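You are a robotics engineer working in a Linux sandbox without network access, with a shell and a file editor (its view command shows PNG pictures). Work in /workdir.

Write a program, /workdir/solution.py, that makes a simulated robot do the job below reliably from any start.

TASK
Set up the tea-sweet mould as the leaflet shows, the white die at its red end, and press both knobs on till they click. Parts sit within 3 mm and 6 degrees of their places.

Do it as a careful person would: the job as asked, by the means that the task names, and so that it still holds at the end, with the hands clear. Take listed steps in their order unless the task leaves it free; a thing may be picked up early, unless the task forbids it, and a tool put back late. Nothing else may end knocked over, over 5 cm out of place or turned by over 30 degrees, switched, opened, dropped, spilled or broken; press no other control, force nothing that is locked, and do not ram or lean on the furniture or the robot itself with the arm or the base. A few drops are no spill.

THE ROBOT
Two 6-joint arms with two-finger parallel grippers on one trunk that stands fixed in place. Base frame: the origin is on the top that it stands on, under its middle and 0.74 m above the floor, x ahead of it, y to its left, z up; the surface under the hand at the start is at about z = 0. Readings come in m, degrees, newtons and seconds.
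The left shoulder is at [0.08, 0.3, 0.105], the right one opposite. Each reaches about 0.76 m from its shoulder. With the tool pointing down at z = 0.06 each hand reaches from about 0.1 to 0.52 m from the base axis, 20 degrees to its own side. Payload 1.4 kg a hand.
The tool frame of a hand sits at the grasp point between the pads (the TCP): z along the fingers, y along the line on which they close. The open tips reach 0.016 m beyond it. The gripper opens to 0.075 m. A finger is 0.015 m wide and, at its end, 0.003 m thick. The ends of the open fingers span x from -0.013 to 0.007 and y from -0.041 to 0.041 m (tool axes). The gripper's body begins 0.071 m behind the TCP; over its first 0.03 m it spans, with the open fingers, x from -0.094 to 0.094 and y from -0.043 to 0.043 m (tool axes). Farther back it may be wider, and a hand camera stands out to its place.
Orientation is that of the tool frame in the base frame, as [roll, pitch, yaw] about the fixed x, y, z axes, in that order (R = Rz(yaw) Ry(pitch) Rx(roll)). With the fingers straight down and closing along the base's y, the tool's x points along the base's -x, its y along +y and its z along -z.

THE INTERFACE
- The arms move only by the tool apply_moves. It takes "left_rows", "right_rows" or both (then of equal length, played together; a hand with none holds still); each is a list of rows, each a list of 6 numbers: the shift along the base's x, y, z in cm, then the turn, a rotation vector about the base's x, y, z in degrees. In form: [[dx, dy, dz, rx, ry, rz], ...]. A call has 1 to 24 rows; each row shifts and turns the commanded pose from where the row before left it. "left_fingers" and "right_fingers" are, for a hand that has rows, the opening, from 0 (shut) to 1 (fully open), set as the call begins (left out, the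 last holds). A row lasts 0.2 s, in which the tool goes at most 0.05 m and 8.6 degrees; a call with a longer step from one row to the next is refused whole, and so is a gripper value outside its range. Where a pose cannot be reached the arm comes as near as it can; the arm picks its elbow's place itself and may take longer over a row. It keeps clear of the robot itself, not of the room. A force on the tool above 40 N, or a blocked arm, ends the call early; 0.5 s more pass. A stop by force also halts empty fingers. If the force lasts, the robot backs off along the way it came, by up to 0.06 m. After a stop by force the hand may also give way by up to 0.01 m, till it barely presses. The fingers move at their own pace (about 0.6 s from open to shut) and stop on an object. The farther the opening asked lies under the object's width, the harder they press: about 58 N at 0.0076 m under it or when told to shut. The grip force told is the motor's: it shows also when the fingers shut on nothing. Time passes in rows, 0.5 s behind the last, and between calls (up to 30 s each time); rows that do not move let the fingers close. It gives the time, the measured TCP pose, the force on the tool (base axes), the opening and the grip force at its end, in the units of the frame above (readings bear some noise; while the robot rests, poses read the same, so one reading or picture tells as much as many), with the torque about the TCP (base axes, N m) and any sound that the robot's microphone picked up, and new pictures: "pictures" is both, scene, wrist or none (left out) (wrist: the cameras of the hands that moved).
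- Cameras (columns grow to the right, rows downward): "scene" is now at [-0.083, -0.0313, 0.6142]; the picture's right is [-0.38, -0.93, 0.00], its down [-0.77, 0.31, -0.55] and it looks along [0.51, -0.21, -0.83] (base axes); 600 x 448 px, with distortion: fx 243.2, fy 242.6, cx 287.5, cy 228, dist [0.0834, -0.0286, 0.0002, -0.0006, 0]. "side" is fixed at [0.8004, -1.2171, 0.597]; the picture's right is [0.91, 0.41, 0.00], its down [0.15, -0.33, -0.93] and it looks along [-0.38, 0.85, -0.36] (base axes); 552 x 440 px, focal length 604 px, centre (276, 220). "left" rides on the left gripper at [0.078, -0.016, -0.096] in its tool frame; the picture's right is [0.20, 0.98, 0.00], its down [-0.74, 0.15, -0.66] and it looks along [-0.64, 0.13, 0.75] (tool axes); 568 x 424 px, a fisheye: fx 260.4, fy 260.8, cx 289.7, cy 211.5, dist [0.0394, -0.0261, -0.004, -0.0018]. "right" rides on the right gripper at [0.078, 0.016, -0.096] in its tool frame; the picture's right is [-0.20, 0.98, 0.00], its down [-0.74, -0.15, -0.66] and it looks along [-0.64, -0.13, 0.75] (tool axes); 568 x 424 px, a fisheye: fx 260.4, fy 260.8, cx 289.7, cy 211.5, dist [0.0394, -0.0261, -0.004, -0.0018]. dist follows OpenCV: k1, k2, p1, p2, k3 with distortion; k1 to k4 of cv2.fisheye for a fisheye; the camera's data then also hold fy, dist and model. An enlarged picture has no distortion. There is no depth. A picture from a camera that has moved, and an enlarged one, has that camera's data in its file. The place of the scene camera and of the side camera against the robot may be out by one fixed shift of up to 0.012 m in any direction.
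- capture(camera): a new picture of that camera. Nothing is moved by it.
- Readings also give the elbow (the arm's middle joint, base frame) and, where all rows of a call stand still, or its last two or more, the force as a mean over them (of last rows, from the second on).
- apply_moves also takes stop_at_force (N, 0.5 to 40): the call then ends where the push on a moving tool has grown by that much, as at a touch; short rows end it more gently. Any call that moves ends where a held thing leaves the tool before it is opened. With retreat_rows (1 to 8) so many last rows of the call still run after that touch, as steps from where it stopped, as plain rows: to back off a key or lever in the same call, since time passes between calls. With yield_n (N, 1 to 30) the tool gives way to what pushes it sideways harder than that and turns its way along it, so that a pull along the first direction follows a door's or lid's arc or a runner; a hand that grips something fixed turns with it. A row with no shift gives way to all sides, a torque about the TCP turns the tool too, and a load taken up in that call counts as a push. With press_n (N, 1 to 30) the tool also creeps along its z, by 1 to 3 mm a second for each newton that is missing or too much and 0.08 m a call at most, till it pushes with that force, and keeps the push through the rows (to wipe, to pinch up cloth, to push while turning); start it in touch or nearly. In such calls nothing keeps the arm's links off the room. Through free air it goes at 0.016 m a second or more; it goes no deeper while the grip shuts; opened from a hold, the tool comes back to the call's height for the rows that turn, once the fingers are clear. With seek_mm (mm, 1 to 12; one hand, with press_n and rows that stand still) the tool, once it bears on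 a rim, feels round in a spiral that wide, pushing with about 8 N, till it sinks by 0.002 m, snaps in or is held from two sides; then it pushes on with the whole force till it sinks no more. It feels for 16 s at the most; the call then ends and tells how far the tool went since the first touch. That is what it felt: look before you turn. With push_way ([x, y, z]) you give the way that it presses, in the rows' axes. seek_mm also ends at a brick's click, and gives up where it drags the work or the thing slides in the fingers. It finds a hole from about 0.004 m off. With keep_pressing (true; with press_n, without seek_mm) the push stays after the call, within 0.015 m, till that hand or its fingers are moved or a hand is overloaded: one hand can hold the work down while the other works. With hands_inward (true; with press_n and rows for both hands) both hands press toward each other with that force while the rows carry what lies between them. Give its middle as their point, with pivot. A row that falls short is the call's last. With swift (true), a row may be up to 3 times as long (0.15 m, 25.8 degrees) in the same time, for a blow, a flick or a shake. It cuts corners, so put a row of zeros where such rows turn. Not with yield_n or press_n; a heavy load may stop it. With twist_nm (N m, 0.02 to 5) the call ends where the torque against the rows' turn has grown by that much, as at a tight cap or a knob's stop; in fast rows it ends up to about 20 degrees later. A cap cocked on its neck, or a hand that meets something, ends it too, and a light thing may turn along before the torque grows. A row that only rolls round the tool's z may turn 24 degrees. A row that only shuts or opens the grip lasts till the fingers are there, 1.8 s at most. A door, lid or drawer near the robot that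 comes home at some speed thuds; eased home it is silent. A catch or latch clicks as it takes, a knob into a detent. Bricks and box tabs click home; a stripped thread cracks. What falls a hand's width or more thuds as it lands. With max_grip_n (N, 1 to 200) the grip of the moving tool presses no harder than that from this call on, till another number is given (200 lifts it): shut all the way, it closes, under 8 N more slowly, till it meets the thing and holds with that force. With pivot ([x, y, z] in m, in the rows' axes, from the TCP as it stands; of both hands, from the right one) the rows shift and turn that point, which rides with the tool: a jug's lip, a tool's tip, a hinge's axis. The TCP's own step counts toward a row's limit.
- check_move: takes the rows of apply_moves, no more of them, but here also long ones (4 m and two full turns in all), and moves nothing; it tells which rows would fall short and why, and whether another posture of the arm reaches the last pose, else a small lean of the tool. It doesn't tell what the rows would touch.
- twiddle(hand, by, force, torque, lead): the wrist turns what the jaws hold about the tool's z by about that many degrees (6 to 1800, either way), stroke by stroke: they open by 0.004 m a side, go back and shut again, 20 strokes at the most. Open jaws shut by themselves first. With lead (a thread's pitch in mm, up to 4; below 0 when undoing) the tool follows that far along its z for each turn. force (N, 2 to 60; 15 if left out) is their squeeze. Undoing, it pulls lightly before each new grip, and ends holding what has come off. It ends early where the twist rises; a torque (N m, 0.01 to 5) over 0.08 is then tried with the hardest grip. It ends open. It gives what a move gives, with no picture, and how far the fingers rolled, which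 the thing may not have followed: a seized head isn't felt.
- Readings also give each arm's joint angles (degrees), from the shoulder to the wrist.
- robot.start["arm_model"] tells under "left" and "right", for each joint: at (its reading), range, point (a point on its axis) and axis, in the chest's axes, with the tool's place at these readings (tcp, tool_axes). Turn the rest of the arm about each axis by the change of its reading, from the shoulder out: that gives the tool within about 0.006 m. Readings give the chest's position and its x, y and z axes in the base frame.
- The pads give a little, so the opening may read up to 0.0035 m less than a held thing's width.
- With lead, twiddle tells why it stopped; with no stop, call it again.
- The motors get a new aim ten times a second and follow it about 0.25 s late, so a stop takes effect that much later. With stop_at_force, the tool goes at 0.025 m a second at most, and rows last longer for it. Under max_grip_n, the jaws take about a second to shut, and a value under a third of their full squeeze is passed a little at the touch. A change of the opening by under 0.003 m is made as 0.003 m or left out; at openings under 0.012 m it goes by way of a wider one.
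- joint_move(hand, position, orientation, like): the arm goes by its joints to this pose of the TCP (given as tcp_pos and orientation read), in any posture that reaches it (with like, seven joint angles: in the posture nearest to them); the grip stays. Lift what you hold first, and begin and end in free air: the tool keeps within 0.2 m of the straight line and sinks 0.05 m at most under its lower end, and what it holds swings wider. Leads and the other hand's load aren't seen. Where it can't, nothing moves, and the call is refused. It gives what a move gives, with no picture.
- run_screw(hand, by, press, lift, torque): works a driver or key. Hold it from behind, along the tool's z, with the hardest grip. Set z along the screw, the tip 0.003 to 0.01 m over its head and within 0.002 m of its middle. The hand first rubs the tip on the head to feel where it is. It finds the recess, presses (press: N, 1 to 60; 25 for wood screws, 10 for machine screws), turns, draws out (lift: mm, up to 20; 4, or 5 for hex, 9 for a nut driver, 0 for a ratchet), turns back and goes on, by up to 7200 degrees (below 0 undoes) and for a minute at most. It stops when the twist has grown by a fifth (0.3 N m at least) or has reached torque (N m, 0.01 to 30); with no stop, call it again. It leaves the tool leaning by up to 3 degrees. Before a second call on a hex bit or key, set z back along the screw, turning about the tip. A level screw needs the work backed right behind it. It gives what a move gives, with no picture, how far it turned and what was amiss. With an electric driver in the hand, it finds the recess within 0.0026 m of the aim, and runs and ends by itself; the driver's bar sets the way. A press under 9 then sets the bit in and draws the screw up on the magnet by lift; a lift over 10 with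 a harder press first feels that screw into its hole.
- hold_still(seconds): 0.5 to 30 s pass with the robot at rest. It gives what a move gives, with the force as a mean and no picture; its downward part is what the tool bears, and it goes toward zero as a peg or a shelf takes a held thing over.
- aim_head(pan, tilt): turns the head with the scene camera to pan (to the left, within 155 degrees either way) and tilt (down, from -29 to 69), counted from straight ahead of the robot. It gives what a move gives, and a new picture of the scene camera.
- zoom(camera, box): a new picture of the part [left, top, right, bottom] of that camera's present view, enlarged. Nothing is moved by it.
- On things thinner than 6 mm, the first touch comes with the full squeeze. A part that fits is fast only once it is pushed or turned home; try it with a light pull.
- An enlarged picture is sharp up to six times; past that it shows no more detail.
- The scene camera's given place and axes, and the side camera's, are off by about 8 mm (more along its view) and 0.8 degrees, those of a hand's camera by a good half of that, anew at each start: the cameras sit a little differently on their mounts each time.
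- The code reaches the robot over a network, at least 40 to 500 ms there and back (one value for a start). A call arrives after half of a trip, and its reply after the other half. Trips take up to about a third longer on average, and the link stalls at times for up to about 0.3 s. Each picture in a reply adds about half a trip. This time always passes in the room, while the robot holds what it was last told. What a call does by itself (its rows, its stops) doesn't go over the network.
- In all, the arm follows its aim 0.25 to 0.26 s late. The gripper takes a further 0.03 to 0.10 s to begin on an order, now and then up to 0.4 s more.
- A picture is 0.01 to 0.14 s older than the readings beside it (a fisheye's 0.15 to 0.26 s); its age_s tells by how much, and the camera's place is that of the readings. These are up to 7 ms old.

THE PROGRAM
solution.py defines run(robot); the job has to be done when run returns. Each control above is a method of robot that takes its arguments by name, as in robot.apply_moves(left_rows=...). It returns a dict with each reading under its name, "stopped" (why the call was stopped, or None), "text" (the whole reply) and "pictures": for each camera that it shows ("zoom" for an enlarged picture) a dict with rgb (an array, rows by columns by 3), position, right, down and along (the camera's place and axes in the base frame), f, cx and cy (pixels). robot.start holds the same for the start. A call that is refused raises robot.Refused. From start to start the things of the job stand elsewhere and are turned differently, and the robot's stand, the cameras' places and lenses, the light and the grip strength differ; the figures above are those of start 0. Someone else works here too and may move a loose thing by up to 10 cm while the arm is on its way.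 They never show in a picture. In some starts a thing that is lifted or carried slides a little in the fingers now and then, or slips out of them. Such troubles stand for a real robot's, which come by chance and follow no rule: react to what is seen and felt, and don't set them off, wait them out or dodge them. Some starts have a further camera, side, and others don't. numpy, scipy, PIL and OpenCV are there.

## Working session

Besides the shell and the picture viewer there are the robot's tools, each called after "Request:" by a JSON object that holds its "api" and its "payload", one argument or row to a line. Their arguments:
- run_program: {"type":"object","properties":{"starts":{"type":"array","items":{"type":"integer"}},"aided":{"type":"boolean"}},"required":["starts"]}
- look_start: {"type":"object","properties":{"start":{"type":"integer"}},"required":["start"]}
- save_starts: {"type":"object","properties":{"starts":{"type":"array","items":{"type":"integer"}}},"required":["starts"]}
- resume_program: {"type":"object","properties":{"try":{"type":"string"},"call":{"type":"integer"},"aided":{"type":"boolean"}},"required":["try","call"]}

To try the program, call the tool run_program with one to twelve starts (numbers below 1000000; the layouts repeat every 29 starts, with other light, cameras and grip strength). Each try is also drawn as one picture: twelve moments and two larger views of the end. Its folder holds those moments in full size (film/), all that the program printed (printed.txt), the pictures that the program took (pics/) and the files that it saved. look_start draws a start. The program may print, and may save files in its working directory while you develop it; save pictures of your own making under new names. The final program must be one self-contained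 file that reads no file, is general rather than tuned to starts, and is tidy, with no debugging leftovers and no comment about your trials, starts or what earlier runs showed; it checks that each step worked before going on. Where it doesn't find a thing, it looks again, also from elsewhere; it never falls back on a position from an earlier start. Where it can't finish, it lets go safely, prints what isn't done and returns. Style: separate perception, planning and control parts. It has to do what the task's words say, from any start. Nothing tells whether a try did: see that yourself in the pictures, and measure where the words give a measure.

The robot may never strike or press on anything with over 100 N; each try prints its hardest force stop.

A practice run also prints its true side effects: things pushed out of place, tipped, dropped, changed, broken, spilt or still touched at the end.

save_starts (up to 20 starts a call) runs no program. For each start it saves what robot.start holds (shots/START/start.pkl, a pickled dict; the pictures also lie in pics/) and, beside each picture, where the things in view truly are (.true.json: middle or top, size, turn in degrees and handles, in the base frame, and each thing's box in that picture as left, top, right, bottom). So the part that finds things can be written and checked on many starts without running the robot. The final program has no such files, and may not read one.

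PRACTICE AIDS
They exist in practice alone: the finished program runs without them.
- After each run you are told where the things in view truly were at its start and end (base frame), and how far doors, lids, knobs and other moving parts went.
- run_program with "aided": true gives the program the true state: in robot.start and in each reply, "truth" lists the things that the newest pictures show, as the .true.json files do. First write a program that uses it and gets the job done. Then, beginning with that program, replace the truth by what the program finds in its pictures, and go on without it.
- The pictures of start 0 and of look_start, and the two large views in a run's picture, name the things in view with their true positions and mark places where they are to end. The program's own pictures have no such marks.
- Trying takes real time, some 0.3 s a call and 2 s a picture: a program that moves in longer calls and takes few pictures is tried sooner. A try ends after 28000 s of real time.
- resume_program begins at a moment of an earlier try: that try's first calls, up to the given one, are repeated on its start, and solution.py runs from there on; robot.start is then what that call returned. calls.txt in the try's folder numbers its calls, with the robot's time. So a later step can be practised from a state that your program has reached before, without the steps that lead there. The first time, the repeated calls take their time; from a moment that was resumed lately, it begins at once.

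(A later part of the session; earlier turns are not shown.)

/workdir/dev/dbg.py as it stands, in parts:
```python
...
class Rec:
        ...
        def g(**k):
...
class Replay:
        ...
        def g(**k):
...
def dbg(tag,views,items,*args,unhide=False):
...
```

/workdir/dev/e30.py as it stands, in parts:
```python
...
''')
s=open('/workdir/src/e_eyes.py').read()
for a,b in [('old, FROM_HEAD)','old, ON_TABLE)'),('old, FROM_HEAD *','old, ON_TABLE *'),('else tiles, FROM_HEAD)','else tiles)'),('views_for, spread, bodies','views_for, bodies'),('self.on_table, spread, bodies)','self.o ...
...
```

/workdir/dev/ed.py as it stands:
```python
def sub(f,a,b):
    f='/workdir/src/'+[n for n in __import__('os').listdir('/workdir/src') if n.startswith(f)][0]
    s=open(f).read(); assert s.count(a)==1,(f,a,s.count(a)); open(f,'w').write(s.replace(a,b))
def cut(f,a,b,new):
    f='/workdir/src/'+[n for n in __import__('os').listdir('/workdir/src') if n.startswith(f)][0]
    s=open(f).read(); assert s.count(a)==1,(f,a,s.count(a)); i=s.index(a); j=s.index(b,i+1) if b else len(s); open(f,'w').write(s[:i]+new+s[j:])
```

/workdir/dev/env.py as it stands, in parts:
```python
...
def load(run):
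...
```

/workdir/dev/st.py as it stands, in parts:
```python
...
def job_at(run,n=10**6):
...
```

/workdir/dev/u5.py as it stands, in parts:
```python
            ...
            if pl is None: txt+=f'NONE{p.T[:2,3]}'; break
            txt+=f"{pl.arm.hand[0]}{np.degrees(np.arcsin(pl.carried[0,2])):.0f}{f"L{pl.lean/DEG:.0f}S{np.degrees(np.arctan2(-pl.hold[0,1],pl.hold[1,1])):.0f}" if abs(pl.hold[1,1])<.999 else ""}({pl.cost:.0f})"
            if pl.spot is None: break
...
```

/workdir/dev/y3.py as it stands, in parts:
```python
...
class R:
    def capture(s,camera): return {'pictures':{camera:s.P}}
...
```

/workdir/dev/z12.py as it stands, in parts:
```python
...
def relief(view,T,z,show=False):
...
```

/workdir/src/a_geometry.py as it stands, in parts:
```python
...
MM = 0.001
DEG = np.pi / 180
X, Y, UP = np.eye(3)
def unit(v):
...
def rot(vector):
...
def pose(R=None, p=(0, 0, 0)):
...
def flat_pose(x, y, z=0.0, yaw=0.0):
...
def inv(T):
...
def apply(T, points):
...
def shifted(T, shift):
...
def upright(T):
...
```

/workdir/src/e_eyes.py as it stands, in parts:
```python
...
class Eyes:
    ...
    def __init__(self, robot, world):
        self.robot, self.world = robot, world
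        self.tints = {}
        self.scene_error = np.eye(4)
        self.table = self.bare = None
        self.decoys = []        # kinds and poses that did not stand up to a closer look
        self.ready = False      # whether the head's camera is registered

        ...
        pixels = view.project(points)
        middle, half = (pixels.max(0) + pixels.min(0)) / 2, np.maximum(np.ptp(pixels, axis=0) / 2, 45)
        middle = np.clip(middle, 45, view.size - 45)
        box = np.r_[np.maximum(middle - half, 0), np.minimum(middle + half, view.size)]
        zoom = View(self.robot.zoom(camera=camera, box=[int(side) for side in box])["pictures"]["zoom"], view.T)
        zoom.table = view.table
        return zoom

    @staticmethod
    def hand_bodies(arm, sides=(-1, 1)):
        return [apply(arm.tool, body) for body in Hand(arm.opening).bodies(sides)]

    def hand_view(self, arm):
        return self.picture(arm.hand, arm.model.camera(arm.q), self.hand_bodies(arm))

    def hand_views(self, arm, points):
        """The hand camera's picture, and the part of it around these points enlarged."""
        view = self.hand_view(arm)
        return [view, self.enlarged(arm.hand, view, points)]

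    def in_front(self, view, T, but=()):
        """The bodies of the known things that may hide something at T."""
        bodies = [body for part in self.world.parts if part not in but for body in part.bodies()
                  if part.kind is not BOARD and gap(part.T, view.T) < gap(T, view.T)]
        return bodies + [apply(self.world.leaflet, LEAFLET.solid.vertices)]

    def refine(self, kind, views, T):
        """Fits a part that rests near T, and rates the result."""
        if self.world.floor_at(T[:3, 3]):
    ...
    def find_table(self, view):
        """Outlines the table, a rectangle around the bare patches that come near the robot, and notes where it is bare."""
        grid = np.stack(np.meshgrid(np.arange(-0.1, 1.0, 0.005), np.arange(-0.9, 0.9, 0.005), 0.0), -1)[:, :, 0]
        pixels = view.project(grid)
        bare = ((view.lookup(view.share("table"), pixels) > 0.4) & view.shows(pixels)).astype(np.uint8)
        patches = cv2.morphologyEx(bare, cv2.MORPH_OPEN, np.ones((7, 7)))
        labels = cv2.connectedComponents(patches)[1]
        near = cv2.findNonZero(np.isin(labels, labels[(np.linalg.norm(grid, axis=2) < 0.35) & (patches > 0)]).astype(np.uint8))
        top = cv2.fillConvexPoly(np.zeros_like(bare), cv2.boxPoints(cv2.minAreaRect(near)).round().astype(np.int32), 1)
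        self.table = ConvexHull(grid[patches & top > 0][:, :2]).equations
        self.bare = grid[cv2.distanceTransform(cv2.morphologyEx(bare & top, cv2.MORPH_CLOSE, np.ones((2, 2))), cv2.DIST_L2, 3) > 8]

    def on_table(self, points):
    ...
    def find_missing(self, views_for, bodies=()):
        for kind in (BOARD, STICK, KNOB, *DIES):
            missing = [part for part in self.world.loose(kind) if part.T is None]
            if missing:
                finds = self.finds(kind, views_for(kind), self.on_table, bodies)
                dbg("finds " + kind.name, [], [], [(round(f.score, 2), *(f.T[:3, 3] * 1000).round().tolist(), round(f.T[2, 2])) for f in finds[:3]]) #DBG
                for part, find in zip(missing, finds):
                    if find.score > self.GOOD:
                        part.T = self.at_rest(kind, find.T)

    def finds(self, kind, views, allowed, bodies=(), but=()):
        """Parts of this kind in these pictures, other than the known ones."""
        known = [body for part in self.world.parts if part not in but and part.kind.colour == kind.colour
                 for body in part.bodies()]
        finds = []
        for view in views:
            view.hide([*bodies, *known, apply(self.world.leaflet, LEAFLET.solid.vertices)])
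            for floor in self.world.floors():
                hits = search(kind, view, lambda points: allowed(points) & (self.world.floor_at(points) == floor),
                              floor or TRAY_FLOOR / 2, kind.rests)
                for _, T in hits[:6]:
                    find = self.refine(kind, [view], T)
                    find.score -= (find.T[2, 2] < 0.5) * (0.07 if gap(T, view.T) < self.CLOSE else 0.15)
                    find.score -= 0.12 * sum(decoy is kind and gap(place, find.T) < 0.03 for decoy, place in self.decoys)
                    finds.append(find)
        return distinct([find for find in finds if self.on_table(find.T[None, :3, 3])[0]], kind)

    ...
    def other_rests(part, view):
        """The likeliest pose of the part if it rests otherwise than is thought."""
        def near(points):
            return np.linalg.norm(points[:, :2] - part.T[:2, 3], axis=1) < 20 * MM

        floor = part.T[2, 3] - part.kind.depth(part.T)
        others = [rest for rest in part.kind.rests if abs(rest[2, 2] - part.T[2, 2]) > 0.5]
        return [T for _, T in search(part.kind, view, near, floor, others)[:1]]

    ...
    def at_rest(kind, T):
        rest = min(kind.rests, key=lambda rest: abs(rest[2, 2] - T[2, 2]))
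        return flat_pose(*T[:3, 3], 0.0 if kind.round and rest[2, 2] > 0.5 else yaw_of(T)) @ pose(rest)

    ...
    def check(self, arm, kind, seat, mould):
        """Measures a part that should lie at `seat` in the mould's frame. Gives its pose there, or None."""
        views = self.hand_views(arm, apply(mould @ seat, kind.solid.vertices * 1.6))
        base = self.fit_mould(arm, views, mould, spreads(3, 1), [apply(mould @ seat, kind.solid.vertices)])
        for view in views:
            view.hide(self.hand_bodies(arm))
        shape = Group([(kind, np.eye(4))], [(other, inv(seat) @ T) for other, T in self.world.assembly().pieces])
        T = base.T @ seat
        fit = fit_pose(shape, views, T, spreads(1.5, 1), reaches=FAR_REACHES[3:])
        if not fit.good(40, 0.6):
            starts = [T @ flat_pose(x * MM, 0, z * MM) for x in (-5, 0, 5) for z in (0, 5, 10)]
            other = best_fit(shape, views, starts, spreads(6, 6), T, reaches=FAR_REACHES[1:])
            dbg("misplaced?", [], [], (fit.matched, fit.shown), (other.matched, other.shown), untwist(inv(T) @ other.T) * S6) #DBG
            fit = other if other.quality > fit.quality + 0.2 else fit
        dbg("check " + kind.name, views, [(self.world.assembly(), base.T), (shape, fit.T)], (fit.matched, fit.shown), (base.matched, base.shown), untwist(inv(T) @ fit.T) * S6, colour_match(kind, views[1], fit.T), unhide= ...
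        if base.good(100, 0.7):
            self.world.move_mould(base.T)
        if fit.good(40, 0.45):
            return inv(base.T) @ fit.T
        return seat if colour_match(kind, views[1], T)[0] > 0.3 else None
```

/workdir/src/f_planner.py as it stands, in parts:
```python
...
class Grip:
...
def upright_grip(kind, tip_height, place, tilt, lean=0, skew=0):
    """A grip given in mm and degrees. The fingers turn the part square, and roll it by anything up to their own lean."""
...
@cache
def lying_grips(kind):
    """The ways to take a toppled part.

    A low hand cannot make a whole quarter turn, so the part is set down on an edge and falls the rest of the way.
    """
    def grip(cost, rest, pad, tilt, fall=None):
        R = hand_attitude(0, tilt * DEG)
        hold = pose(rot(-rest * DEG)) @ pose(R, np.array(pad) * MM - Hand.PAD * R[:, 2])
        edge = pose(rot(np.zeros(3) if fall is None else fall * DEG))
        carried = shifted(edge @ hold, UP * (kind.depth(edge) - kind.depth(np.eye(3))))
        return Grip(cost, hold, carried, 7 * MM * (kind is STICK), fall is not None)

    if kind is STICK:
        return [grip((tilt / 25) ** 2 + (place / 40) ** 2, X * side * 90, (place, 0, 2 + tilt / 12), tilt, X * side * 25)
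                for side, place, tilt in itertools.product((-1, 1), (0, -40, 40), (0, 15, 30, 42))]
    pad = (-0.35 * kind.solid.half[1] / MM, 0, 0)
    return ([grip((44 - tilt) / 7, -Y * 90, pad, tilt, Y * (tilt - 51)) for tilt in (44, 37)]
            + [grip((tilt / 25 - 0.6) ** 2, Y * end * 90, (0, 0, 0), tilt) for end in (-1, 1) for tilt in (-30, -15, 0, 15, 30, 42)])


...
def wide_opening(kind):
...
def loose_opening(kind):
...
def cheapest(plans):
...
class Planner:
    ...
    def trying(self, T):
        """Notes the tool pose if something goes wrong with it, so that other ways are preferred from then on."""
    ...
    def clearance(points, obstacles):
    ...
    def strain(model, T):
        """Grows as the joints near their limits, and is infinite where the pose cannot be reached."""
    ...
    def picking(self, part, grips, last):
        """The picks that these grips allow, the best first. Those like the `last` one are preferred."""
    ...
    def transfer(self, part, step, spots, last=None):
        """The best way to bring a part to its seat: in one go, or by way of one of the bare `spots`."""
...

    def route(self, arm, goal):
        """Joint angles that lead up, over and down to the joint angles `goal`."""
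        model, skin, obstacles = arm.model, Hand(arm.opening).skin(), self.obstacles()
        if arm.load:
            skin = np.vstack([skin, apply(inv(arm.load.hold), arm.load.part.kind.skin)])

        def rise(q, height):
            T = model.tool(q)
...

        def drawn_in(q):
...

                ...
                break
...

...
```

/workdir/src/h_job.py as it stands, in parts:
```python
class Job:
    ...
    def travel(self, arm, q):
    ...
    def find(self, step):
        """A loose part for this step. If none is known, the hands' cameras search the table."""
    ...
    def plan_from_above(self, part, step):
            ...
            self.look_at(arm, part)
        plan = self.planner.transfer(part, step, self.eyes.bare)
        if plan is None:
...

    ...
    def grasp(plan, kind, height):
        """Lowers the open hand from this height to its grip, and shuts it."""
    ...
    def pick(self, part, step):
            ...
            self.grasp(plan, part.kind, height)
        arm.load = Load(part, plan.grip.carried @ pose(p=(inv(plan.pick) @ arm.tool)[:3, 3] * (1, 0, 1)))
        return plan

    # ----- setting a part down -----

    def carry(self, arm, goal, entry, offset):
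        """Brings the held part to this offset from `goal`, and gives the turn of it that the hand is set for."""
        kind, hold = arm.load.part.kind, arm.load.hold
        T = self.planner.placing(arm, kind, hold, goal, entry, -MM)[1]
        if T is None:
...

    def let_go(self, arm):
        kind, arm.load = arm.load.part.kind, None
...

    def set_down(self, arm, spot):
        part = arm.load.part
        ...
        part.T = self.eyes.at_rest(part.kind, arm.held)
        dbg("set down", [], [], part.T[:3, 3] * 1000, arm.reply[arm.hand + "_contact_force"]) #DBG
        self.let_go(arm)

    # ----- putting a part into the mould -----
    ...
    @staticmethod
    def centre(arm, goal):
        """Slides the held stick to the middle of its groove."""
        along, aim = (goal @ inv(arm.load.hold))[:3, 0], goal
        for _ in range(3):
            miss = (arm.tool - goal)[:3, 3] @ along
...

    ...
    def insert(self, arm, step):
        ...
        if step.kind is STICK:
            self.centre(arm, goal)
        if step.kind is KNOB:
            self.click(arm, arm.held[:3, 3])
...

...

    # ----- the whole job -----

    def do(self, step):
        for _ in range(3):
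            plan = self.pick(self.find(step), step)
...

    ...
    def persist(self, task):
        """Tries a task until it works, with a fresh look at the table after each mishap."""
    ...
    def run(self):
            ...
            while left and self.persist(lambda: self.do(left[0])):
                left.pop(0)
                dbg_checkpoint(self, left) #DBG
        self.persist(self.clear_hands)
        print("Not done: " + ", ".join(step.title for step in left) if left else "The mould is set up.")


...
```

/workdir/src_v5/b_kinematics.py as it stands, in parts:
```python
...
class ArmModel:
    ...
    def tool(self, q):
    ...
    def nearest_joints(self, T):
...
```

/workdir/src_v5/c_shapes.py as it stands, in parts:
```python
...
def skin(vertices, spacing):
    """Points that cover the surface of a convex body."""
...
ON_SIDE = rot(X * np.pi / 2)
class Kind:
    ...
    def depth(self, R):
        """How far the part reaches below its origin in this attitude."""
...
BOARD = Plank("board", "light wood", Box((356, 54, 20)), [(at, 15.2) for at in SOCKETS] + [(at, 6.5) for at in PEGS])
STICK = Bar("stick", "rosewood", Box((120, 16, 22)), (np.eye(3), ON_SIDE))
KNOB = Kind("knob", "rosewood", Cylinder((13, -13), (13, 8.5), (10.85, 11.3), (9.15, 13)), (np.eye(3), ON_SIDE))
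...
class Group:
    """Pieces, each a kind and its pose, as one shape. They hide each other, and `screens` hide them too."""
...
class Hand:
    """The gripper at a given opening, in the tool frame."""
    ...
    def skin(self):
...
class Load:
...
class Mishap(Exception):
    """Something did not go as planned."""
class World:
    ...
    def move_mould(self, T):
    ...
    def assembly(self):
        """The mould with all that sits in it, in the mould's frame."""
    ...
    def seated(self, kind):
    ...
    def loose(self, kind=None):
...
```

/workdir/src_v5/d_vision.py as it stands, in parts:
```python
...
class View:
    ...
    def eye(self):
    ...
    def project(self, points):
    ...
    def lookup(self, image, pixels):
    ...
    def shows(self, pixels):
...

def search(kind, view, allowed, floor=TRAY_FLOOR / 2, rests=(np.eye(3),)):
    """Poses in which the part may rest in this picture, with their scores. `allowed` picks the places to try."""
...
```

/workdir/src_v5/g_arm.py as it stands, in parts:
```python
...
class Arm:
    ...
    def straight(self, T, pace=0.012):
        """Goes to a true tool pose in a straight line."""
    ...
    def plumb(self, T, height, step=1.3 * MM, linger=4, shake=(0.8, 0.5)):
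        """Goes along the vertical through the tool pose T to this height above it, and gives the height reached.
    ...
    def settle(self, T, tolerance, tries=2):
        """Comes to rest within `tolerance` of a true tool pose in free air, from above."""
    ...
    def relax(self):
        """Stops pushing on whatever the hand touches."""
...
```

```bash
cd /workdir/dev && python - <<'E'
from ed import *
sub('d_','def search(kind, view','''def relief(view, face):
    """How much fine detail the middle of a face with this pose shows, or None if it is not well in view."""
    steps = np.arange(-12, 12.1, 0.4) * MM
    grid = np.stack(np.meshgrid(steps, steps, 0.0), -1)[:, :, 0]
    pixels, middle = view.project(apply(face, grid)), np.linalg.norm(grid, axis=2) < 7 * MM
    if unit(apply(inv(face), view.eye))[2] < 0.35 or view.shows(pixels[middle]).mean() < 0.9:
        return None
    light = np.log(view.lookup(cv2.GaussianBlur(view.image.mean(2), (0, 0), 1.0), pixels) + 10)
    return np.percentile(abs(cv2.GaussianBlur(light, (0, 0), 0.8) - cv2.GaussianBlur(light, (0, 0), 2))[middle], 85)


def search(kind, view''')
sub('d_','kind.round and rest[2, 2] > 0.5','kind.round and upright(rest)')
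sub('e_','(find.T[2, 2] < 0.5) *','(not upright(find.T)) *')
sub('e_','abs(rest[2, 2] - part.T[2, 2]) > 0.5','upright(rest) != upright(part.T)')
sub('e_','kind.round and rest[2, 2] > 0.5','kind.round and upright(rest)')
sub('e_','''        part.T = self.at_rest(kind, find.T)
        if find.score < 0.4:
''','''        part.T = self.at_rest(kind, find.T)
        if kind.round and not upright(part.T):
            part.T = self.right_way_round(kind, views[1], part.T)
        if find.score < 0.4:
''')
sub('e_','''    @staticmethod
    def at_rest(''','''    @staticmethod
    def right_way_round(kind, view, T):
        """The pose of a lying die or knob, by the end in view: a die has its flower on top, a knob its hole below."""
        ends = [T, T @ pose(rot(Y * np.pi))]
        near, far = ends if apply(inv(T), view.eye)[2] > 0 else ends[::-1]
        detail = relief(view, near @ pose(p=UP * kind.solid.half[1]))
        dbg("end " + kind.name, [], [], detail and detail * 100, near is T) #DBG
        if detail is None:
            return T
        return near if (detail > 0.022) != (kind is KNOB) else far

    @staticmethod
    def at_rest(''')
sub('f_','''@cache
def lying_grips''','''@cache
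def end_grips():
    """The ways to take a stick by the end that stands out from under the board."""
    return [upright_grip(STICK, 9.5, place, tilt) for place in (47, 51) for tilt in (0, 10, 20, -12)]


@cache
def lying_grips''')
sub('f_','''    def route(self, arm, goal):''','''    def way_out(self, arm):
        """The level shift after which the hand and its load have room to rise."""
        points = np.vstack([apply(arm.held, arm.load.part.kind.skin), apply(arm.tool, Hand(arm.opening).skin())])
        sweep, obstacles = np.vstack([points + UP * z for z in (0, 0.02, 0.04)]), self.obstacles()
        shifts = [arm.tool[:3, 1] * (1, 1, 0) * across * MM for across in range(-36, 37, 4)]
        return max(shifts, key=lambda shift: min(self.clearance(sweep + shift, obstacles), 14 * MM) - 0.1 * np.linalg.norm(shift))

    def route(self, arm, goal):''')
cut('h_','''        arm.load = Load(part, plan.grip.carried''','    # ----- setting a part down','''        arm.load = Load(part, plan.grip.carried @ pose(p=(inv(plan.pick) @ arm.tool)[:3, 3] * (1, 0, 1)))
        if part.kind is BOARD:      # it may lie under the ends of the sticks
            dbg("way out", [], [], self.planner.way_out(arm) * 1000) #DBG
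            arm.straight(shifted(arm.tool, self.planner.way_out(arm)), 6 * MM)
            arm.plumb(arm.tool, 0.045, 5 * MM, 0, (0.7, 0.7))
        dbg_drop(self, plan, part) #DBG
        return plan

''')
cut('h_','    def let_go(self, arm):','    def set_down','''    @staticmethod
    def let_go(arm, kind):
        arm.load = None
        arm.relax()
        arm.grip(max(loose_opening(kind), arm.opening + 6 * MM))
        if abs(arm.tool[2, 1]) > 0.7:       # the lower finger lies under the part
            arm.straight(shifted(arm.tool, unit(arm.tool[:3, 2] * (1, 1, 0)) * -0.035), 4 * MM)
        arm.plumb(arm.tool, 0.05, 4 * MM, 0, (0.7, 0.7))

''')
sub('h_','''arm.reply[arm.hand + "_contact_force"]) #DBG
        self.let_go(arm)
''','''arm.reply[arm.hand + "_contact_force"]) #DBG
        self.let_go(arm, part.kind)
''')
sub('h_','''        self.let_go(arm)
        if step.kind is KNOB and''','''        self.let_go(arm, step.kind)
        if step.kind is KNOB and''')
sub('h_','''    def centre(arm, goal):
        """Slides the held stick to the middle of its groove."""
        along, aim = (goal @ inv(arm.load.hold))[:3, 0], goal
''','''    def centre(arm, goal, along):
        """Slides the held stick along its groove, until the tool is at `goal`."""
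        aim = goal
''')
sub('h_','self.centre(arm, goal)\n','self.centre(arm, goal, mould[:3, 1])\n')
sub('h_','''    # ----- the whole job -----

    def do(self, step):
        for _ in range(3):''','''    def recentre(self, part):
        """Looks whether a stick under the board has been pushed along its groove, and slides it back by its free end."""
        middle = pose(part.seat[:3, :3], part.seat[:3, 3] * (1, 0, 1))
        for _ in range(4):
            plan = cheapest(self.planner.picking(part, end_grips(), None))
            if plan is None:
                raise Mishap("no hand reaches the end of the stick")
            arm, hold = plan.arm, inv(part.T) @ plan.pick
            with self.planner.trying(plan.pick):
                self.travel(arm, arm.model.nearest_joints(shifted(plan.pick, UP * 0.03)))
                arm.grip(wide_opening(STICK))
            slid = self.eyes.slide_of(arm, part, middle)
            if abs(slid) < 2 * MM:
                return
            plan.pick = part.T @ hold
            with self.planner.trying(plan.pick):
                arm.settle(shifted(plan.pick, UP * 0.025), 2 * MM)
                try:
                    self.grasp(plan, STICK, 0.025)
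                    along = part.T[:3, 0]
                    self.centre(arm, shifted(arm.tool, -slid * along), along)
                    part.seat = middle
                finally:
                    self.let_go(arm, STICK)
            self.world.move_mould(self.world.mould)
        raise Mishap("a stick does not stay in the middle of its groove")

    # ----- the whole job -----

    def do(self, step):
        for _ in range(5):''')
sub('h_','''                left.pop(0)
''','''                if left.pop(0).kind is BOARD:
                    for stick in self.world.seated(STICK):
                        self.persist(lambda: self.recentre(stick))
''')
sub('h_','''        self.persist(self.clear_hands)
''','''        self.persist(self.clear_hands)
        dbg_final(self.robot) #DBG
''')
sub('e_','''        shape = Group([(kind, np.eye(4))], [(other, inv(seat) @ T) for other, T in self.world.assembly().pieces])
''','''        shape = Group([(kind, np.eye(4))], [(other, inv(seat) @ T) for other, T in self.world.assembly().pieces if T is not seat])
''')
open('/workdir/src/e_eyes.py','a').write('''
    def slide_of(self, arm, stick, middle):
        """Measures how far a seated stick lies along its groove from `middle`."""
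        found = self.check(arm, STICK, stick.seat, self.world.mould)
        if found is None:
            raise Mishap("a stick cannot be made out under the board")
        slid = (inv(middle) @ found)[0, 3]
        dbg("slide", [], [], slid * 1000) #DBG
        stick.seat = middle @ flat_pose(slid, 0)
        self.world.move_mould(self.world.mould)
        return slid
''')
E
cat >> dbg.py <<'E'
def dbg_final(robot):
    if 'truth' not in robot.start: return
    T={(t['name'],*t['centre']):t for t in robot.capture(camera='scene')['truth']}.values()
    b=[t for t in T if 'mould base' in t['name']][0]; a=np.radians(b['yaw']); R=np.array([[np.cos(a),np.sin(a),0],[-np.sin(a),np.cos(a),0],[0,0,1]])
    seats={'stick':[(-135,33),(135,33)],'six-hole':[(0,54)],'knob':[(-160,77.5),(160,77.5)],**{c:[(x,36)] for c,x in zip("white yellow green pink blue black".split(),range(-105,106,42))}}; out_=[]
    for k,S in seats.items():
        for t in T:
            if k in t['name'] and ('die' in t['name'] or k in('stick','six-hole') or 'wooden knob' in t['name']):
                p=R@(np.array(t['centre'])-(*b['centre'][:2],0))*1000; out_.append(f"{k} {min(np.linalg.norm(p-(x,0,z)) for x,z in S):.1f}"+(f" tilt {t['tilt']}" if t['tilt']>3 else ''))
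    print('TRUTH',', '.join(out_))
DROPPED=set()
def dbg_drop(job,plan,part):
    f='/workdir/dev/drop.txt'; names=open(f).read().split() if os.path.exists(f) else []
    if part.kind.name.split()[0] not in names or id(part) in DROPPED: return
    DROPPED.add(id(part)); g=sys._getframe(1).f_globals; arm=plan.arm; T=g['shifted'](arm.tool,g['UP']*.075)
    arm.straight(T,.02)
    if part.kind.name=='stick':
        H=arm.held; opts=[g['shifted'](H@g['pose'](g['rot'](g['X']*s*.95))@arm.load.hold,-g['UP']*.035) for s in (-1,1)]
        arm.straight(min(opts,key=lambda P:job.planner.strain(arm.model,P)),.02)
    arm.grip(.075); arm.grip(.075); raise g['Mishap']('practice drop')
E
cd .. && sed -i 's/np.degrees(np.arcsin(pl.carried\[0,2\]))/np.degrees(np.arcsin(pl.grip.carried[0,2]))/; s/L{pl.lean\/DEG:.0f}S{np.degrees(np.arctan2(-pl.hold\[0,1\],pl.hold\[1,1\])):.0f}" if abs(pl.hold\[1,1\])/X" if abs(pl.grip.hold[1,1])/' dev/u5.py && python build.py && python dev/u5.py 0 3 4 8 18
cat > dev/u9.py <<'E'
"""Plans for toppled parts."""
exec(open('/workdir/dev/st.py').read())
j,left,L=job_at('018_start184',int(sys.argv[1])); rng=np.random.default_rng(1)
for step in (left[0],j.steps[-1],j.steps[1]):
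  ps=[p for p in j.world.loose(step.kind) if p.T is not None]
  if not ps: continue
  p=ps[0]; T0=p.T
  for yaw in range(0,360,45):
    p.T=flat_pose(*T0[:2,3],T0[2,3]-p.kind.depth(T0)+p.kind.depth(ON_SIDE),yaw*DEG)@pose(ON_SIDE); txt=''; t0=time.time()
    for _ in range(4):
        pl=j.planner.transfer(p,step,j.eyes.bare)
        if pl is None: txt+='NONE'; break
        txt+=f" {pl.arm.hand[0]}{'R' if pl.grip.rights else ''}({pl.cost:.1f})"
        if pl.spot is None: break
        p.T=pl.spot; txt+=f'>{p.T[:2,3]}'
    print(step.kind.name,T0[:2,3],yaw,txt,f'{time.time()-t0:.0f}s')
  p.T=T0
E
python dev/u9.py 240;python dev/u9.py 70
```

```text
2173 lines
0 10 10 r0(3) r20(5)>r0(2) l10(2) l20(2) l20(2) r20(2) l30(3) r30(3) r10(1) r10(2) r10(2) 7s
3 10 10 r30X(6)>r10(2) r30(4) r10(2) r10(2) r20(2) r10(1) r30(3) r10(2) r10(2) r10(2) r30(3) 8s
4 10 10 r30(4) NONE[ 0.81 -0.3 ] r10(2) r10(2) r20(2) r10(1) r10(2) r10(2) r10(2) r10(2) r20(2) 7s
8 10 10 r0(3) r10(4) l20(2) r20(2) l45(8) r10(2) r30(3) r20(3) r0(1) r0(3) r10(2) 6s
18 10 10 r30(5) r38X(11)>r10(3) r10(2) r10(2) l30(3) r10(1) r20(2) r10(2) r10(2) r10(2) r30(3) 7s
blue die [0.48 0.2 ] 0  l(2.0)>[ 0.18 -0.04] rR(0.8)>[ 0.07 -0.52] r(1.5) 2s
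blue die [0.48 0.2 ] 45  l(1.5)>[ 0.18 -0.04] rR(0.8)>[ 0.07 -0.52] r(1.5) 2s
blue die [0.48 0.2 ] 90  l(1.5)>[ 0.18 -0.04] rR(0.8)>[ 0.07 -0.52] r(1.5) 2s
blue die [0.48 0.2 ] 135  l(1.7)>[ 0.18 -0.04] rR(0.8)>[ 0.07 -0.52] r(1.5) 2s
blue die [0.48 0.2 ] 180  lR(1.3)>[0.3  0.39] l(2.7) 1s
blue die [0.48 0.2 ] 225  lR(0.5)>[0.3  0.39] l(2.7) 1s
blue die [0.48 0.2 ] 270  l(0.3)>[0.42 0.4 ] lR(0.5)>[0.3  0.39] l(2.7) 2s
blue die [0.48 0.2 ] 315  lR(0.8)>[0.3  0.39] l(2.7) 1s
knob [ 0.27 -0.49] 0  r(2.1)>[0.18 0.04] lR(1.5)>[0.3  0.39] l(4.9) 1s
knob [ 0.27 -0.49] 45  r(2.0)>[0.18 0.04] lR(1.5)>[0.3  0.39] l(4.9) 2s
knob [ 0.27 -0.49] 90  r(2.1)>[0.18 0.04] lR(1.5)>[0.3  0.39] l(4.9) 2s
knob [ 0.27 -0.49] 135  rR(3.9)>[ 0.07 -0.52] r(1.0) 1s
knob [ 0.27 -0.49] 180  rR(1.8)>[ 0.07 -0.52] r(1.0) 1s
knob [ 0.27 -0.49] 225  rR(1.2)>[ 0.07 -0.52] r(1.0) 1s
knob [ 0.27 -0.49] 270  rR(0.7)>[ 0.07 -0.52] r(1.0) 1s
knob [ 0.27 -0.49] 315  rR(2.3)>[ 0.07 -0.52] r(1.0) 1s
stick [ 0.49 -0.44] 0  rR(0.9)>[ 0.14 -0.74] r(3.0) 0s
stick [ 0.49 -0.44] 45  rR(2.1)>[ 0.14 -0.74] r(3.0) 0s
stick [ 0.49 -0.44] 90  rR(2.4)>[ 0.26 -0.67] r(2.8) 1s
stick [ 0.49 -0.44] 135  rR(1.0)>[ 0.14 -0.74] r(3.0) 0s
stick [ 0.49 -0.44] 180  rR(1.0)>[ 0.14 -0.74] r(3.0) 0s
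stick [ 0.49 -0.44] 225  rR(2.1)>[ 0.14 -0.74] r(3.0) 0s
stick [ 0.49 -0.44] 270  rR(2.3)>[ 0.14 -0.74] r(3.0) 1s
stick [ 0.49 -0.44] 315  rR(0.9)>[ 0.14 -0.74] r(3.0) 0s
knob [ 0.27 -0.49] 0  r(1.5)>[0.18 0.05] lR(0.8)>[0.3  0.39] l(4.9) 2s
knob [ 0.27 -0.49] 45  r(1.3)>[0.18 0.05] lR(0.8)>[0.3  0.39] l(4.9) 2s
knob [ 0.27 -0.49] 90  r(1.4)>[0.18 0.05] lR(0.8)>[0.3  0.39] l(4.9) 2s
knob [ 0.27 -0.49] 135  rR(3.9)>[ 0.08 -0.52] r(1.0) 1s
knob [ 0.27 -0.49] 180  rR(1.8)>[ 0.08 -0.52] r(1.0) 1s
knob [ 0.27 -0.49] 225  rR(1.2)>[ 0.08 -0.52] r(1.0) 1s
knob [ 0.27 -0.49] 270  rR(0.7)>[ 0.08 -0.52] r(1.0) 1s
knob [ 0.27 -0.49] 315  rR(2.3)>[ 0.08 -0.52] r(1.0) 1s
stick [ 0.49 -0.44] 0  rR(0.9)>[ 0.14 -0.74] r(3.0) 0s
stick [ 0.49 -0.44] 45  rR(2.1)>[ 0.14 -0.74] r(3.0) 0s
stick [ 0.49 -0.44] 90  rR(2.4)>[ 0.26 -0.67] r(2.8) 1s
stick [ 0.49 -0.44] 135  rR(1.0)>[ 0.14 -0.74] r(3.0) 0s
stick [ 0.49 -0.44] 180  rR(1.0)>[ 0.14 -0.74] r(3.0) 0s
stick [ 0.49 -0.44] 225  rR(2.1)>[ 0.14 -0.74] r(3.0) 0s
stick [ 0.49 -0.44] 270  rR(2.3)>[ 0.14 -0.74] r(3.0) 1s
stick [ 0.49 -0.44] 315  rR(0.9)>[ 0.14 -0.74] r(3.0) 0s
```

```bash
cd /workdir/dev && python - <<'E'
from ed import *
sub('e_','''        self.bare = grid[cv2.distanceTransform(cv2.morphologyEx(bare & top, cv2.MORPH_CLOSE, np.ones((2, 2))), cv2.DIST_L2, 3) > 8]
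''','''        room = cv2.distanceTransform(cv2.morphologyEx(bare & top, cv2.MORPH_CLOSE, np.ones((2, 2))), cv2.DIST_L2, 3)
        self.bare = grid[room > 8]
        self.spots = self.bare[(self.bare[:, 0] > 0.09) & (abs(self.bare[:, 1] + 0.13) < 0.49)]
''')
sub('e_','''        self.table = self.bare = None
''','''        self.table = None       # its outline
        self.bare = None        # places on it with nothing around them
        self.spots = None       # those that are well in sight, to set things down
''')
E
cd .. && sed -i 's/self\.eyes\.bare/self.eyes.spots/' src/h_job.py && python build.py && echo "stick white yellow green pink blue black knob" > dev/drop.txt
```

```text
2177 lines
```

Request:
{"api": "run_program", "payload": {
  "starts": [203,205],
  "aided": true
}}

```text
start 203: the program ran to its end; ended at 318 s after 168 calls; force stops 0; side effects: mould rest is still touched; picture: runs/019_start203/film.png
truly, at the start (base frame, m): sweet mould base middle [0.27, -0.15, 0.038], turned -94.0 degrees; rest stick middle [0.519, -0.445, 0.011], turned -50.0 degrees; rest stick middle [0.339, -0.449, 0.018], turned 2.0 degrees; white flower die middle [0.337, 0.134, 0.027], turned -91.0 degrees; yellow flower die middle [0.276, 0.199, 0.027], turned -91.0 degrees; green flower die middle [0.467, 0.05, 0.02], turned -44.0 degrees; pink flower die middle [0.275, 0.135, 0.027], turned -91.0 degrees; blue flower die middle [0.4, 0.197, 0.027], turned -91.0 degrees; black flower die middle [0.338, 0.198, 0.027], turned -91.0 degrees; six-hole board middle [0.37, -0.143, 0.01], turned -90.0 degrees; wooden knob middle [0.273, -0.42, 0.02], turned -88.0 degrees; wooden knob middle [0.275, -0.484, 0.02], turned -88.0 degrees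; fittings tray middle [0.329, -0.449, 0.006], turned -88.0 degrees; die tray middle [0.337, 0.166, 0.006], turned -91.0 degrees
truly, at the end (base frame, m): sweet mould base middle [0.27, -0.15, 0.038], turned -94.0 degrees; rest stick middle [0.46, -0.449, 0.342], turned -22.0 degrees; rest stick middle [0.278, -0.015, 0.033], turned 86.0 degrees; white flower die middle [0.337, 0.134, 0.027], turned -91.0 degrees; yellow flower die middle [0.276, 0.199, 0.027], turned -91.0 degrees; green flower die middle [0.467, 0.05, 0.02], turned -44.0 degrees; pink flower die middle [0.275, 0.135, 0.027], turned -91.0 degrees; blue flower die middle [0.4, 0.197, 0.027], turned -91.0 degrees; black flower die middle [0.338, 0.198, 0.027], turned -91.0 degrees; six-hole board middle [0.37, -0.143, 0.01], turned -90.0 degrees; wooden knob middle [0.273, -0.42, 0.02], turned -88.0 degrees; wooden knob middle [0.275, -0.484, 0.02], turned -88.0 degrees; fittings tray middle [0.329, -0.449, 0.006], turned -88.0 degrees; tea-sweet mould leaflet middle [0.622, -0.144, 0.133], turned -90.0 degrees
Trouble: practice drop
Trouble: practice drop
Trouble: the hand has no room to set the stick down
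Trouble: the hand has no room to set the stick down
Trouble: the hand has no room to set the stick down
Trouble: the hand has no room to set the stick down
Trouble: the hand has no room to set the stick down
Trouble: the hand has no room to set the stick down
Trouble: the hand has no room to set the stick down
Trouble: the hand has no room to set the stick down
Trouble: the hand has no room to set the stick down
Trouble: the hand has no room to set the stick down
Trouble: the hand has no room to set the stick down
Trouble: the hand has no room to set the stick down
Trouble: the hand has no room to set the stick down
Trouble: the hand has no room to set the stick down
Trouble: the hand has no room to set the stick down
TRUTH stick 402.8 tilt 57, stick 1.5, six-hole 109.5, knob 125.3, knob 184.3, white 189.1, yellow 286.3, green 265.6, pink 306.1, blue 431.4, black 459.1
Not done: rest stick at the plain end, white die, yellow die, green die, pink die, blue die, black die, six-hole board, knob at the red end, knob at the plain end

start 205: the program ran to its end; ended at 1413 s after 645 calls; force stops 0; side effects: mould knob is still touched; picture: runs/019_start205/film.png
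truly, at the start (base frame, m): sweet mould base middle [0.271, -0.15, 0.038], turned -94.0 degrees; rest stick middle [0.502, -0.469, 0.011], turned 136.0 degrees; rest stick middle [0.314, -0.449, 0.018], turned 4.0 degrees; white flower die middle [0.329, 0.136, 0.027], turned -86.0 degrees; yellow flower die middle [0.263, 0.195, 0.027], turned -86.0 degrees; green flower die middle [0.445, 0.07, 0.02], turned -103.0 degrees; pink flower die middle [0.267, 0.131, 0.027], turned -86.0 degrees; blue flower die middle [0.481, 0.151, 0.02], turned 172.0 degrees; black flower die middle [0.324, 0.2, 0.027], turned -86.0 degrees; six-hole board middle [0.406, -0.147, 0.01], turned -90.0 degrees; wooden knob middle [0.248, -0.421, 0.02], turned -86.0 degrees; wooden knob middle [0.252, -0.485, 0.02], turned -86.0 degrees; fittings tray middle [0.304, -0.45, 0.006], turned -86.0 degrees; die tray middle [0.327, 0.168, 0.006], turned -86.0 degrees
truly, at the end (base frame, m): sweet mould base middle [0.271, -0.15, 0.038], turned -94.0 degrees; rest stick middle [0.261, -0.285, 0.033], turned -94.0 degrees; rest stick middle [0.28, -0.015, 0.033], turned 86.0 degrees; white flower die middle [0.279, -0.045, 0.036], turned -120.0 degrees; yellow flower die middle [0.275, -0.087, 0.036], turned -150.0 degrees; green flower die middle [0.273, -0.129, 0.036], turned -107.0 degrees; pink flower die middle [0.269, -0.171, 0.036], turned 46.0 degrees; blue flower die middle [0.265, -0.213, 0.036], turned 150.0 degrees; black flower die middle [0.263, -0.255, 0.036], turned -75.0 degrees; six-hole board middle [0.27, -0.15, 0.054], turned -94.0 degrees; wooden knob middle [0.267, 0.009, 0.362], turned -157.0 degrees; wooden knob middle [0.251, -0.485, 0.02], turned -87.0 degrees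; die tray middle [0.327, 0.168, 0.006], turned -86.0 degrees
Trouble: practice drop
Trouble: practice drop
Trouble: practice drop
Trouble: practice drop
Trouble: practice drop
Trouble: practice drop
Trouble: practice drop
Trouble: practice drop
Trouble: practice drop
Trouble: the knob at the red end does not go into its place
Trouble: the hand has no room to set the knob down
Trouble: the hand has no room to set the knob down
Trouble: the hand has no room to set the knob down
Trouble: the hand has no room to set the knob down
Trouble: the hand has no room to set the knob down
Trouble: the hand has no room to set the knob down
Trouble: the hand has no room to set the knob down
Trouble: the hand has no room to set the knob down
Trouble: the hand has no room to set the knob down
Trouble: the hand has no room to set the knob down
Trouble: the hand has no room to set the knob down
Trouble: the hand has no room to set the knob down
Trouble: the hand has no room to set the knob down
Trouble: the hand has no room to set the knob down
TRUTH stick 0.7, stick 0.5, six-hole 1.0, knob 284.9 tilt 143, knob 184.8, white 0.7, yellow 0.4, green 0.5, pink 0.5, blue 1.6, black 0.7
Not done: knob at the red end, knob at the plain end
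```

```bash
cd /workdir && sed -n '/checkpoint: 10/,$p' runs/019_start203/dbg.txt | cut -c1-220 | head -40; echo; grep -v "settle\|finds\|calibration\|mast\|leaflet\|mould again\|survey\|lowered\|aim:\|inspect" runs/019_start205/dbg.txt | cut -c1-200 | grep -v "] look\|] plan" | head -120
```

```text
[95 168s] checkpoint: 10
[95 168s] plan stick: right 4.56 [-30.4   37.1   81.67  54.02  75.21 110.9 ] tilt -15.0 0.0 [21.59  0.   15.38] False None
[100 177s] look stick: 0.85 [ 515.26 -450.59   18.32] [-3.41 -3.8   7.39] 1.0
[100 177s] plan stick: right 4.0 [-31.03  36.27  81.32  55.25  75.2  110.74] tilt -15.0 0.0 [21.59  0.   15.38] False None
[102 184s] settle: [ 2.8  -1.72  2.25] [-0.02  0.41 -1.12  0.38 -0.06 -0.04] [ 0.07 -0.12  0.04 -0.05 -0.03  0.1 ]
[103 188s] settle: [-0.    0.08 -1.63] [-0.02  0.39 -0.27  0.21 -0.08 -0.21] [ 0.08 -0.28  0.49 -0.2  -0.01  0.12]
[105 188s] look stick: 0.95 [ 516.01 -447.46   10.35] [ 0.75  3.13 -7.97] 1.0
[105 188s] plan stick: right 3.97 [-30.63  36.57  82.69  53.51  75.22 110.99] tilt -15.0 0.0 [21.59  0.   15.38] False None
[106 193s] settle: [-0.73  0.56 -2.46] [ 0.03  0.19  0.2  -0.05  0.03  0.17] [ 0.08 -0.43  0.6  -0.28  0.02  0.2 ]
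[107 197s] settle: [ 1.37 -0.64  0.74] [ 0.03  0.18 -0.44  0.11  0.    0.1 ] [ 0.07 -0.51  0.52 -0.26  0.01  0.13]
[109 197s] look stick: 0.96 [ 515.74 -448.15   10.36] [-0.27 -0.69  0.  ] 1.0
[112 206s] grip: 15.1 58.2 [-0.53  0.49  2.6 ]
[116 215s] MISHAP: Mishap('practice drop')
[120 222s] mould again: 621 652 [ 0.38 -0.25 -0.   -0.19 -0.04 -0.01]
[120 222s] leaflet: [0.87]
[120 222s] mast: 60 60 0.8 [-4.1  -2.88  0.07]
[126 222s] finds stick: [(0.79, 526.0, -462.0, 8.0, 0)]
[126 222s] survey:
[126 222s] plan stick: right 2.13 [-19.97  52.35  50.96  70.27  74.86 -72.57] tilt 15.0 -90.0 [-2.59 12.91  0.  ] True [ 0.4  -0.62  0.01]
[131 232s] look stick: 0.96 [ 524.79 -460.96    7.48] [-1.2   0.97 -0.42] -0.0
[131 232s] plan stick: right 1.58 [-19.91  51.81  52.06  69.65  74.88 -72.3 ] tilt 15.0 -90.0 [-2.59 12.91  0.  ] True [ 0.4  -0.62  0.01]
[134 242s] settle: [ 0.42 -1.2   1.17] [-0.06  0.34 -0.89  0.56  0.14 -0.16] [ 0.03 -0.28  0.34 -0.15  0.    0.05]
[136 242s] look stick: 0.91 [ 525.06 -462.02    7.05] [ 0.27 -1.06 -0.43] -0.0
[139 250s] grip: 20.9 57.6 [-0.19 -0.48 -2.2 ]
[139 250s] MISHAP: Mishap('the hand has no room to set the stick down')
[141 254s] MISHAP: Mishap('the hand has no room to set the stick down')
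[143 259s] MISHAP: Mishap('the hand has no room to set the stick down')
[145 264s] MISHAP: Mishap('the hand has no room to set the stick down')
[147 269s] MISHAP: Mishap('the hand has no room to set the stick down')
[149 274s] MISHAP: Mishap('the hand has no room to set the stick down')
[151 279s] MISHAP: Mishap('the hand has no room to set the stick down')
[153 284s] MISHAP: Mishap('the hand has no room to set the stick down')
[155 289s] MISHAP: Mishap('the hand has no room to set the stick down')
[157 294s] MISHAP: Mishap('the hand has no room to set the stick down')
[159 298s] MISHAP: Mishap('the hand has no room to set the stick down')
[161 303s] MISHAP: Mishap('the hand has no room to set the stick down')
[163 308s] MISHAP: Mishap('the hand has no room to set the stick down')
[165 313s] MISHAP: Mishap('the hand has no room to set the stick down')
[167 318s] MISHAP: Mishap('the hand has no room to set the stick down')

[4 4s] fixtures: 400 402 [1.0527568, 13.668612]
[17 37s] calibrated: 6 6 [ 0.08 -0.05  0.11  0.9   1.54  2.23] [ 0.75 -0.54  1.39 -0.09 -0.16 -0.16] [ 271.25 -152.01] -94.5
[21 45s] register: 395 402 [ -1.81   0.55 -12.05  -0.25   0.07   0.19]
[42 77s] calibrated: 6 6 [-0.24  0.16  0.23  1.04 -1.3  -0.39] [-4.77  0.36 -3.42  0.04 -0.33  0.1 ] [ 271.24 -151.99] -94.51
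[55 108s] grip: 14.8 55.2 [-0.25 -0.12 -0.61]
[59 118s] MISHAP: Mishap('practice drop')
[80 149s] grip: 15.0 56.2 [-0.14 -0.12 -0.98]
[89 170s] centre: -1.13
[90 173s] centre: -0.19
[95 180s] check stick: (158, 161) (708, 752) [ 0.12 -0.27 -2.5   0.62 -1.01  0.37] [0.9]
[95 180s] checkpoint: 10
[107 208s] grip: 14.8 56.0 [-0.79 -0.07 -1.42]
[111 218s] MISHAP: Mishap('practice drop')
[132 255s] grip: 14.8 56.2 [ 0.03 -0.1  -0.95]
[141 276s] centre: 1.03
[142 279s] centre: 0.53
[147 286s] check stick: (153, 172) (467, 529) [ 0.28  0.53  0.07 -0.06  0.17  0.01] [0.92]
[147 286s] checkpoint: 9
[160 318s] grip: 26.4 56.0 [0.3  0.06 0.8 ]
[163 324s] MISHAP: Mishap('practice drop')
[186 363s] grip: 26.6 55.5 [ 0.76  0.1  -0.11]
[199 388s] check white die: (133, 148) (344, 369) [-0.14  0.6  -0.04  0.06 -0.12 -0.01] [0.64]
[199 388s] checkpoint: 8
[210 414s] grip: 26.6 55.7 [ 0.66 -0.22 -0.12]
[213 420s] MISHAP: Mishap('practice drop')
[234 454s] grip: 26.6 56.1 [ 0.44 -0.01  0.19]
[248 484s] check yellow die: (139, 148) (565, 641) [-0.05 -0.05 -0.09  0.22  0.19 -0.03] [0.82]
[248 484s] checkpoint: 7
[259 514s] second descent: 0.0 -1.79
[260 516s] grip: 26.6 56.5 [-0.24  0.45 -1.6 ]
[263 522s] MISHAP: Mishap('practice drop')
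[286 564s] second descent: 0.0 -1.46
[287 565s] grip: 26.6 56.2 [ 0.23  0.54 -1.55]
[301 595s] check green die: (151, 152) (577, 619) [-0.67  0.81  0.27  0.05  0.49 -0.07] [0.73]
[301 595s] checkpoint: 6
[316 639s] grip: 26.4 55.8 [-0.27  0.42  1.11]
[319 645s] MISHAP: Mishap('practice drop')
[335 671s] end pink die: 0.5090904 True
[342 691s] end pink die: 5.7949734 True
[346 702s] end pink die: 5.5791187 True
[349 712s] grip: 26.4 55.7 [1.   0.04 0.79]
[353 731s] set down: [311.39 324.31  17.28] [-0.3, -0.3, 1.0]
[368 764s] grip: 26.8 55.6 [0.56 0.11 0.2 ]
[386 803s] check pink die: (138, 150) (507, 583) [ 0.4  -0.05  0.22  0.26  0.28  0.  ] [0.68]
[386 803s] checkpoint: 5
[397 832s] grip: 26.4 57.0 [ 0.07 -0.02  3.12]
[400 838s] MISHAP: Mishap('practice drop')
[423 877s] grip: 26.4 56.3 [ 1.35 -0.24  1.91]
[442 918s] check blue die: (144, 150) (465, 516) [ 0.1  -0.41 -0.51  0.13  0.27  0.02] [0.71]
[442 918s] checkpoint: 4
[455 957s] grip: 26.4 55.8 [-0.17  0.64 -1.4 ]
[458 963s] MISHAP: Mishap('practice drop')
[481 1011s] grip: 26.4 55.7 [ 0.25  0.14 -1.06]
[496 1044s] check black die: (130, 150) (510, 631) [-0.07 -0.19  0.15  0.23 -0.14 -0.05] [0.58]
[496 1044s] checkpoint: 3
[504 1062s] track board: 0.65 [(0.65, 2)]
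[508 1071s] grip: 53.6 56.2 [0.38 0.68 0.58]
[508 1071s] way out: [-0.  0. -0.]
[526 1113s] check board: (515, 519) (138, 147) [-0.33  0.45 -0.35  0.79 -0.05 -0.16] [0.58]
[530 1120s] check stick: (51, 51) (312, 349) [ 0.82  0.28 -0.24  0.1  -0.23  0.05] [0.19]
[530 1120s] slide: 1.1
[534 1127s] check stick: (47, 49) (450, 478) [ 0.28  0.17 -0.32  0.06 -0.2  -0.04] [0.21]
[534 1127s] slide: 0.4
[534 1127s] checkpoint: 2
[546 1155s] grip: 24.5 55.7 [ 0.09 -0.3   0.48]
[549 1161s] MISHAP: Mishap('practice drop')
[566 1184s] track knob: 0.69 [(0.7, 1)]
[570 1195s] grip: 24.3 56.1 [0.27 0.07 0.31]
[574 1202s] slid?: (90, 141) (108, 141) 0.57 0.69 [  5.89  -0.37  -6.16   0.22 -10.02  -0.04]
[577 1208s] slid?: (97, 141) (108, 142) 0.6 0.66 [ 2.57  0.36 -2.24  0.07 -8.27  0.09]
[580 1214s] slid?: (109, 140) (114, 141) 0.68 0.71 [ 1.74  0.4  -1.95 -0.02 -4.89  0.08]
[583 1220s] slid?: (110, 140) (113, 140) 0.7 0.71 [ 1.07  0.24 -1.03  0.03 -3.59  0.05]
[585 1230s] followed: 15.6 [-0.2, 0.9, 7.1]
[588 1241s] followed: 15.57 [0.8, 0.0, 8.1]
[591 1252s] followed: 15.3 [-1.1, -2.1, 5.7]
[594 1263s] followed: 15.21 [-2.6, -3.9, 4.8]
[597 1274s] followed: 15.3 [1.5, 0.5, 9.1]
[603 1290s] followed: 15.85 [2.3, 1.8, 8.8]
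[606 1301s] followed: 15.85 [2.7, 2.0, 7.8]
[609 1312s] followed: 15.33 [1.8, 0.7, 8.7]
[612 1323s] followed: 15.78 [3.2, 2.6, 8.9]
[615 1334s] followed: 15.89 [-0.9, -0.9, 6.4]
[616 1336s] MISHAP: Mishap('the knob at the red end does not go into its place')
[618 1341s] MISHAP: Mishap('the hand has no room to set the knob down')
[620 1346s] MISHAP: Mishap('the hand has no room to set the knob down')
[622 1352s] MISHAP: Mishap('the hand has no room to set the knob down')
[624 1357s] MISHAP: Mishap('the hand has no room to set the knob down')
[626 1363s] MISHAP: Mishap('the hand has no room to set the knob down')
[628 1368s] MISHAP: Mishap('the hand has no room to set the knob down')
[630 1374s] MISHAP: Mishap('the hand has no room to set the knob down')
[632 1379s] MISHAP: Mishap('the hand has no room to set the knob down')
[634 1384s] MISHAP: Mishap('the hand has no room to set the knob down')
[636 1390s] MISHAP: Mishap('the hand has no room to set the knob down')
[638 1395s] MISHAP: Mishap('the hand has no room to set the knob down')
[640 1401s] MISHAP: Mishap('the hand has no room to set the knob down')
[642 1406s] MISHAP: Mishap('the hand has no room to set the knob down')
[644 1412s] MISHAP: Mishap('the hand has no room to set the knob down')
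```

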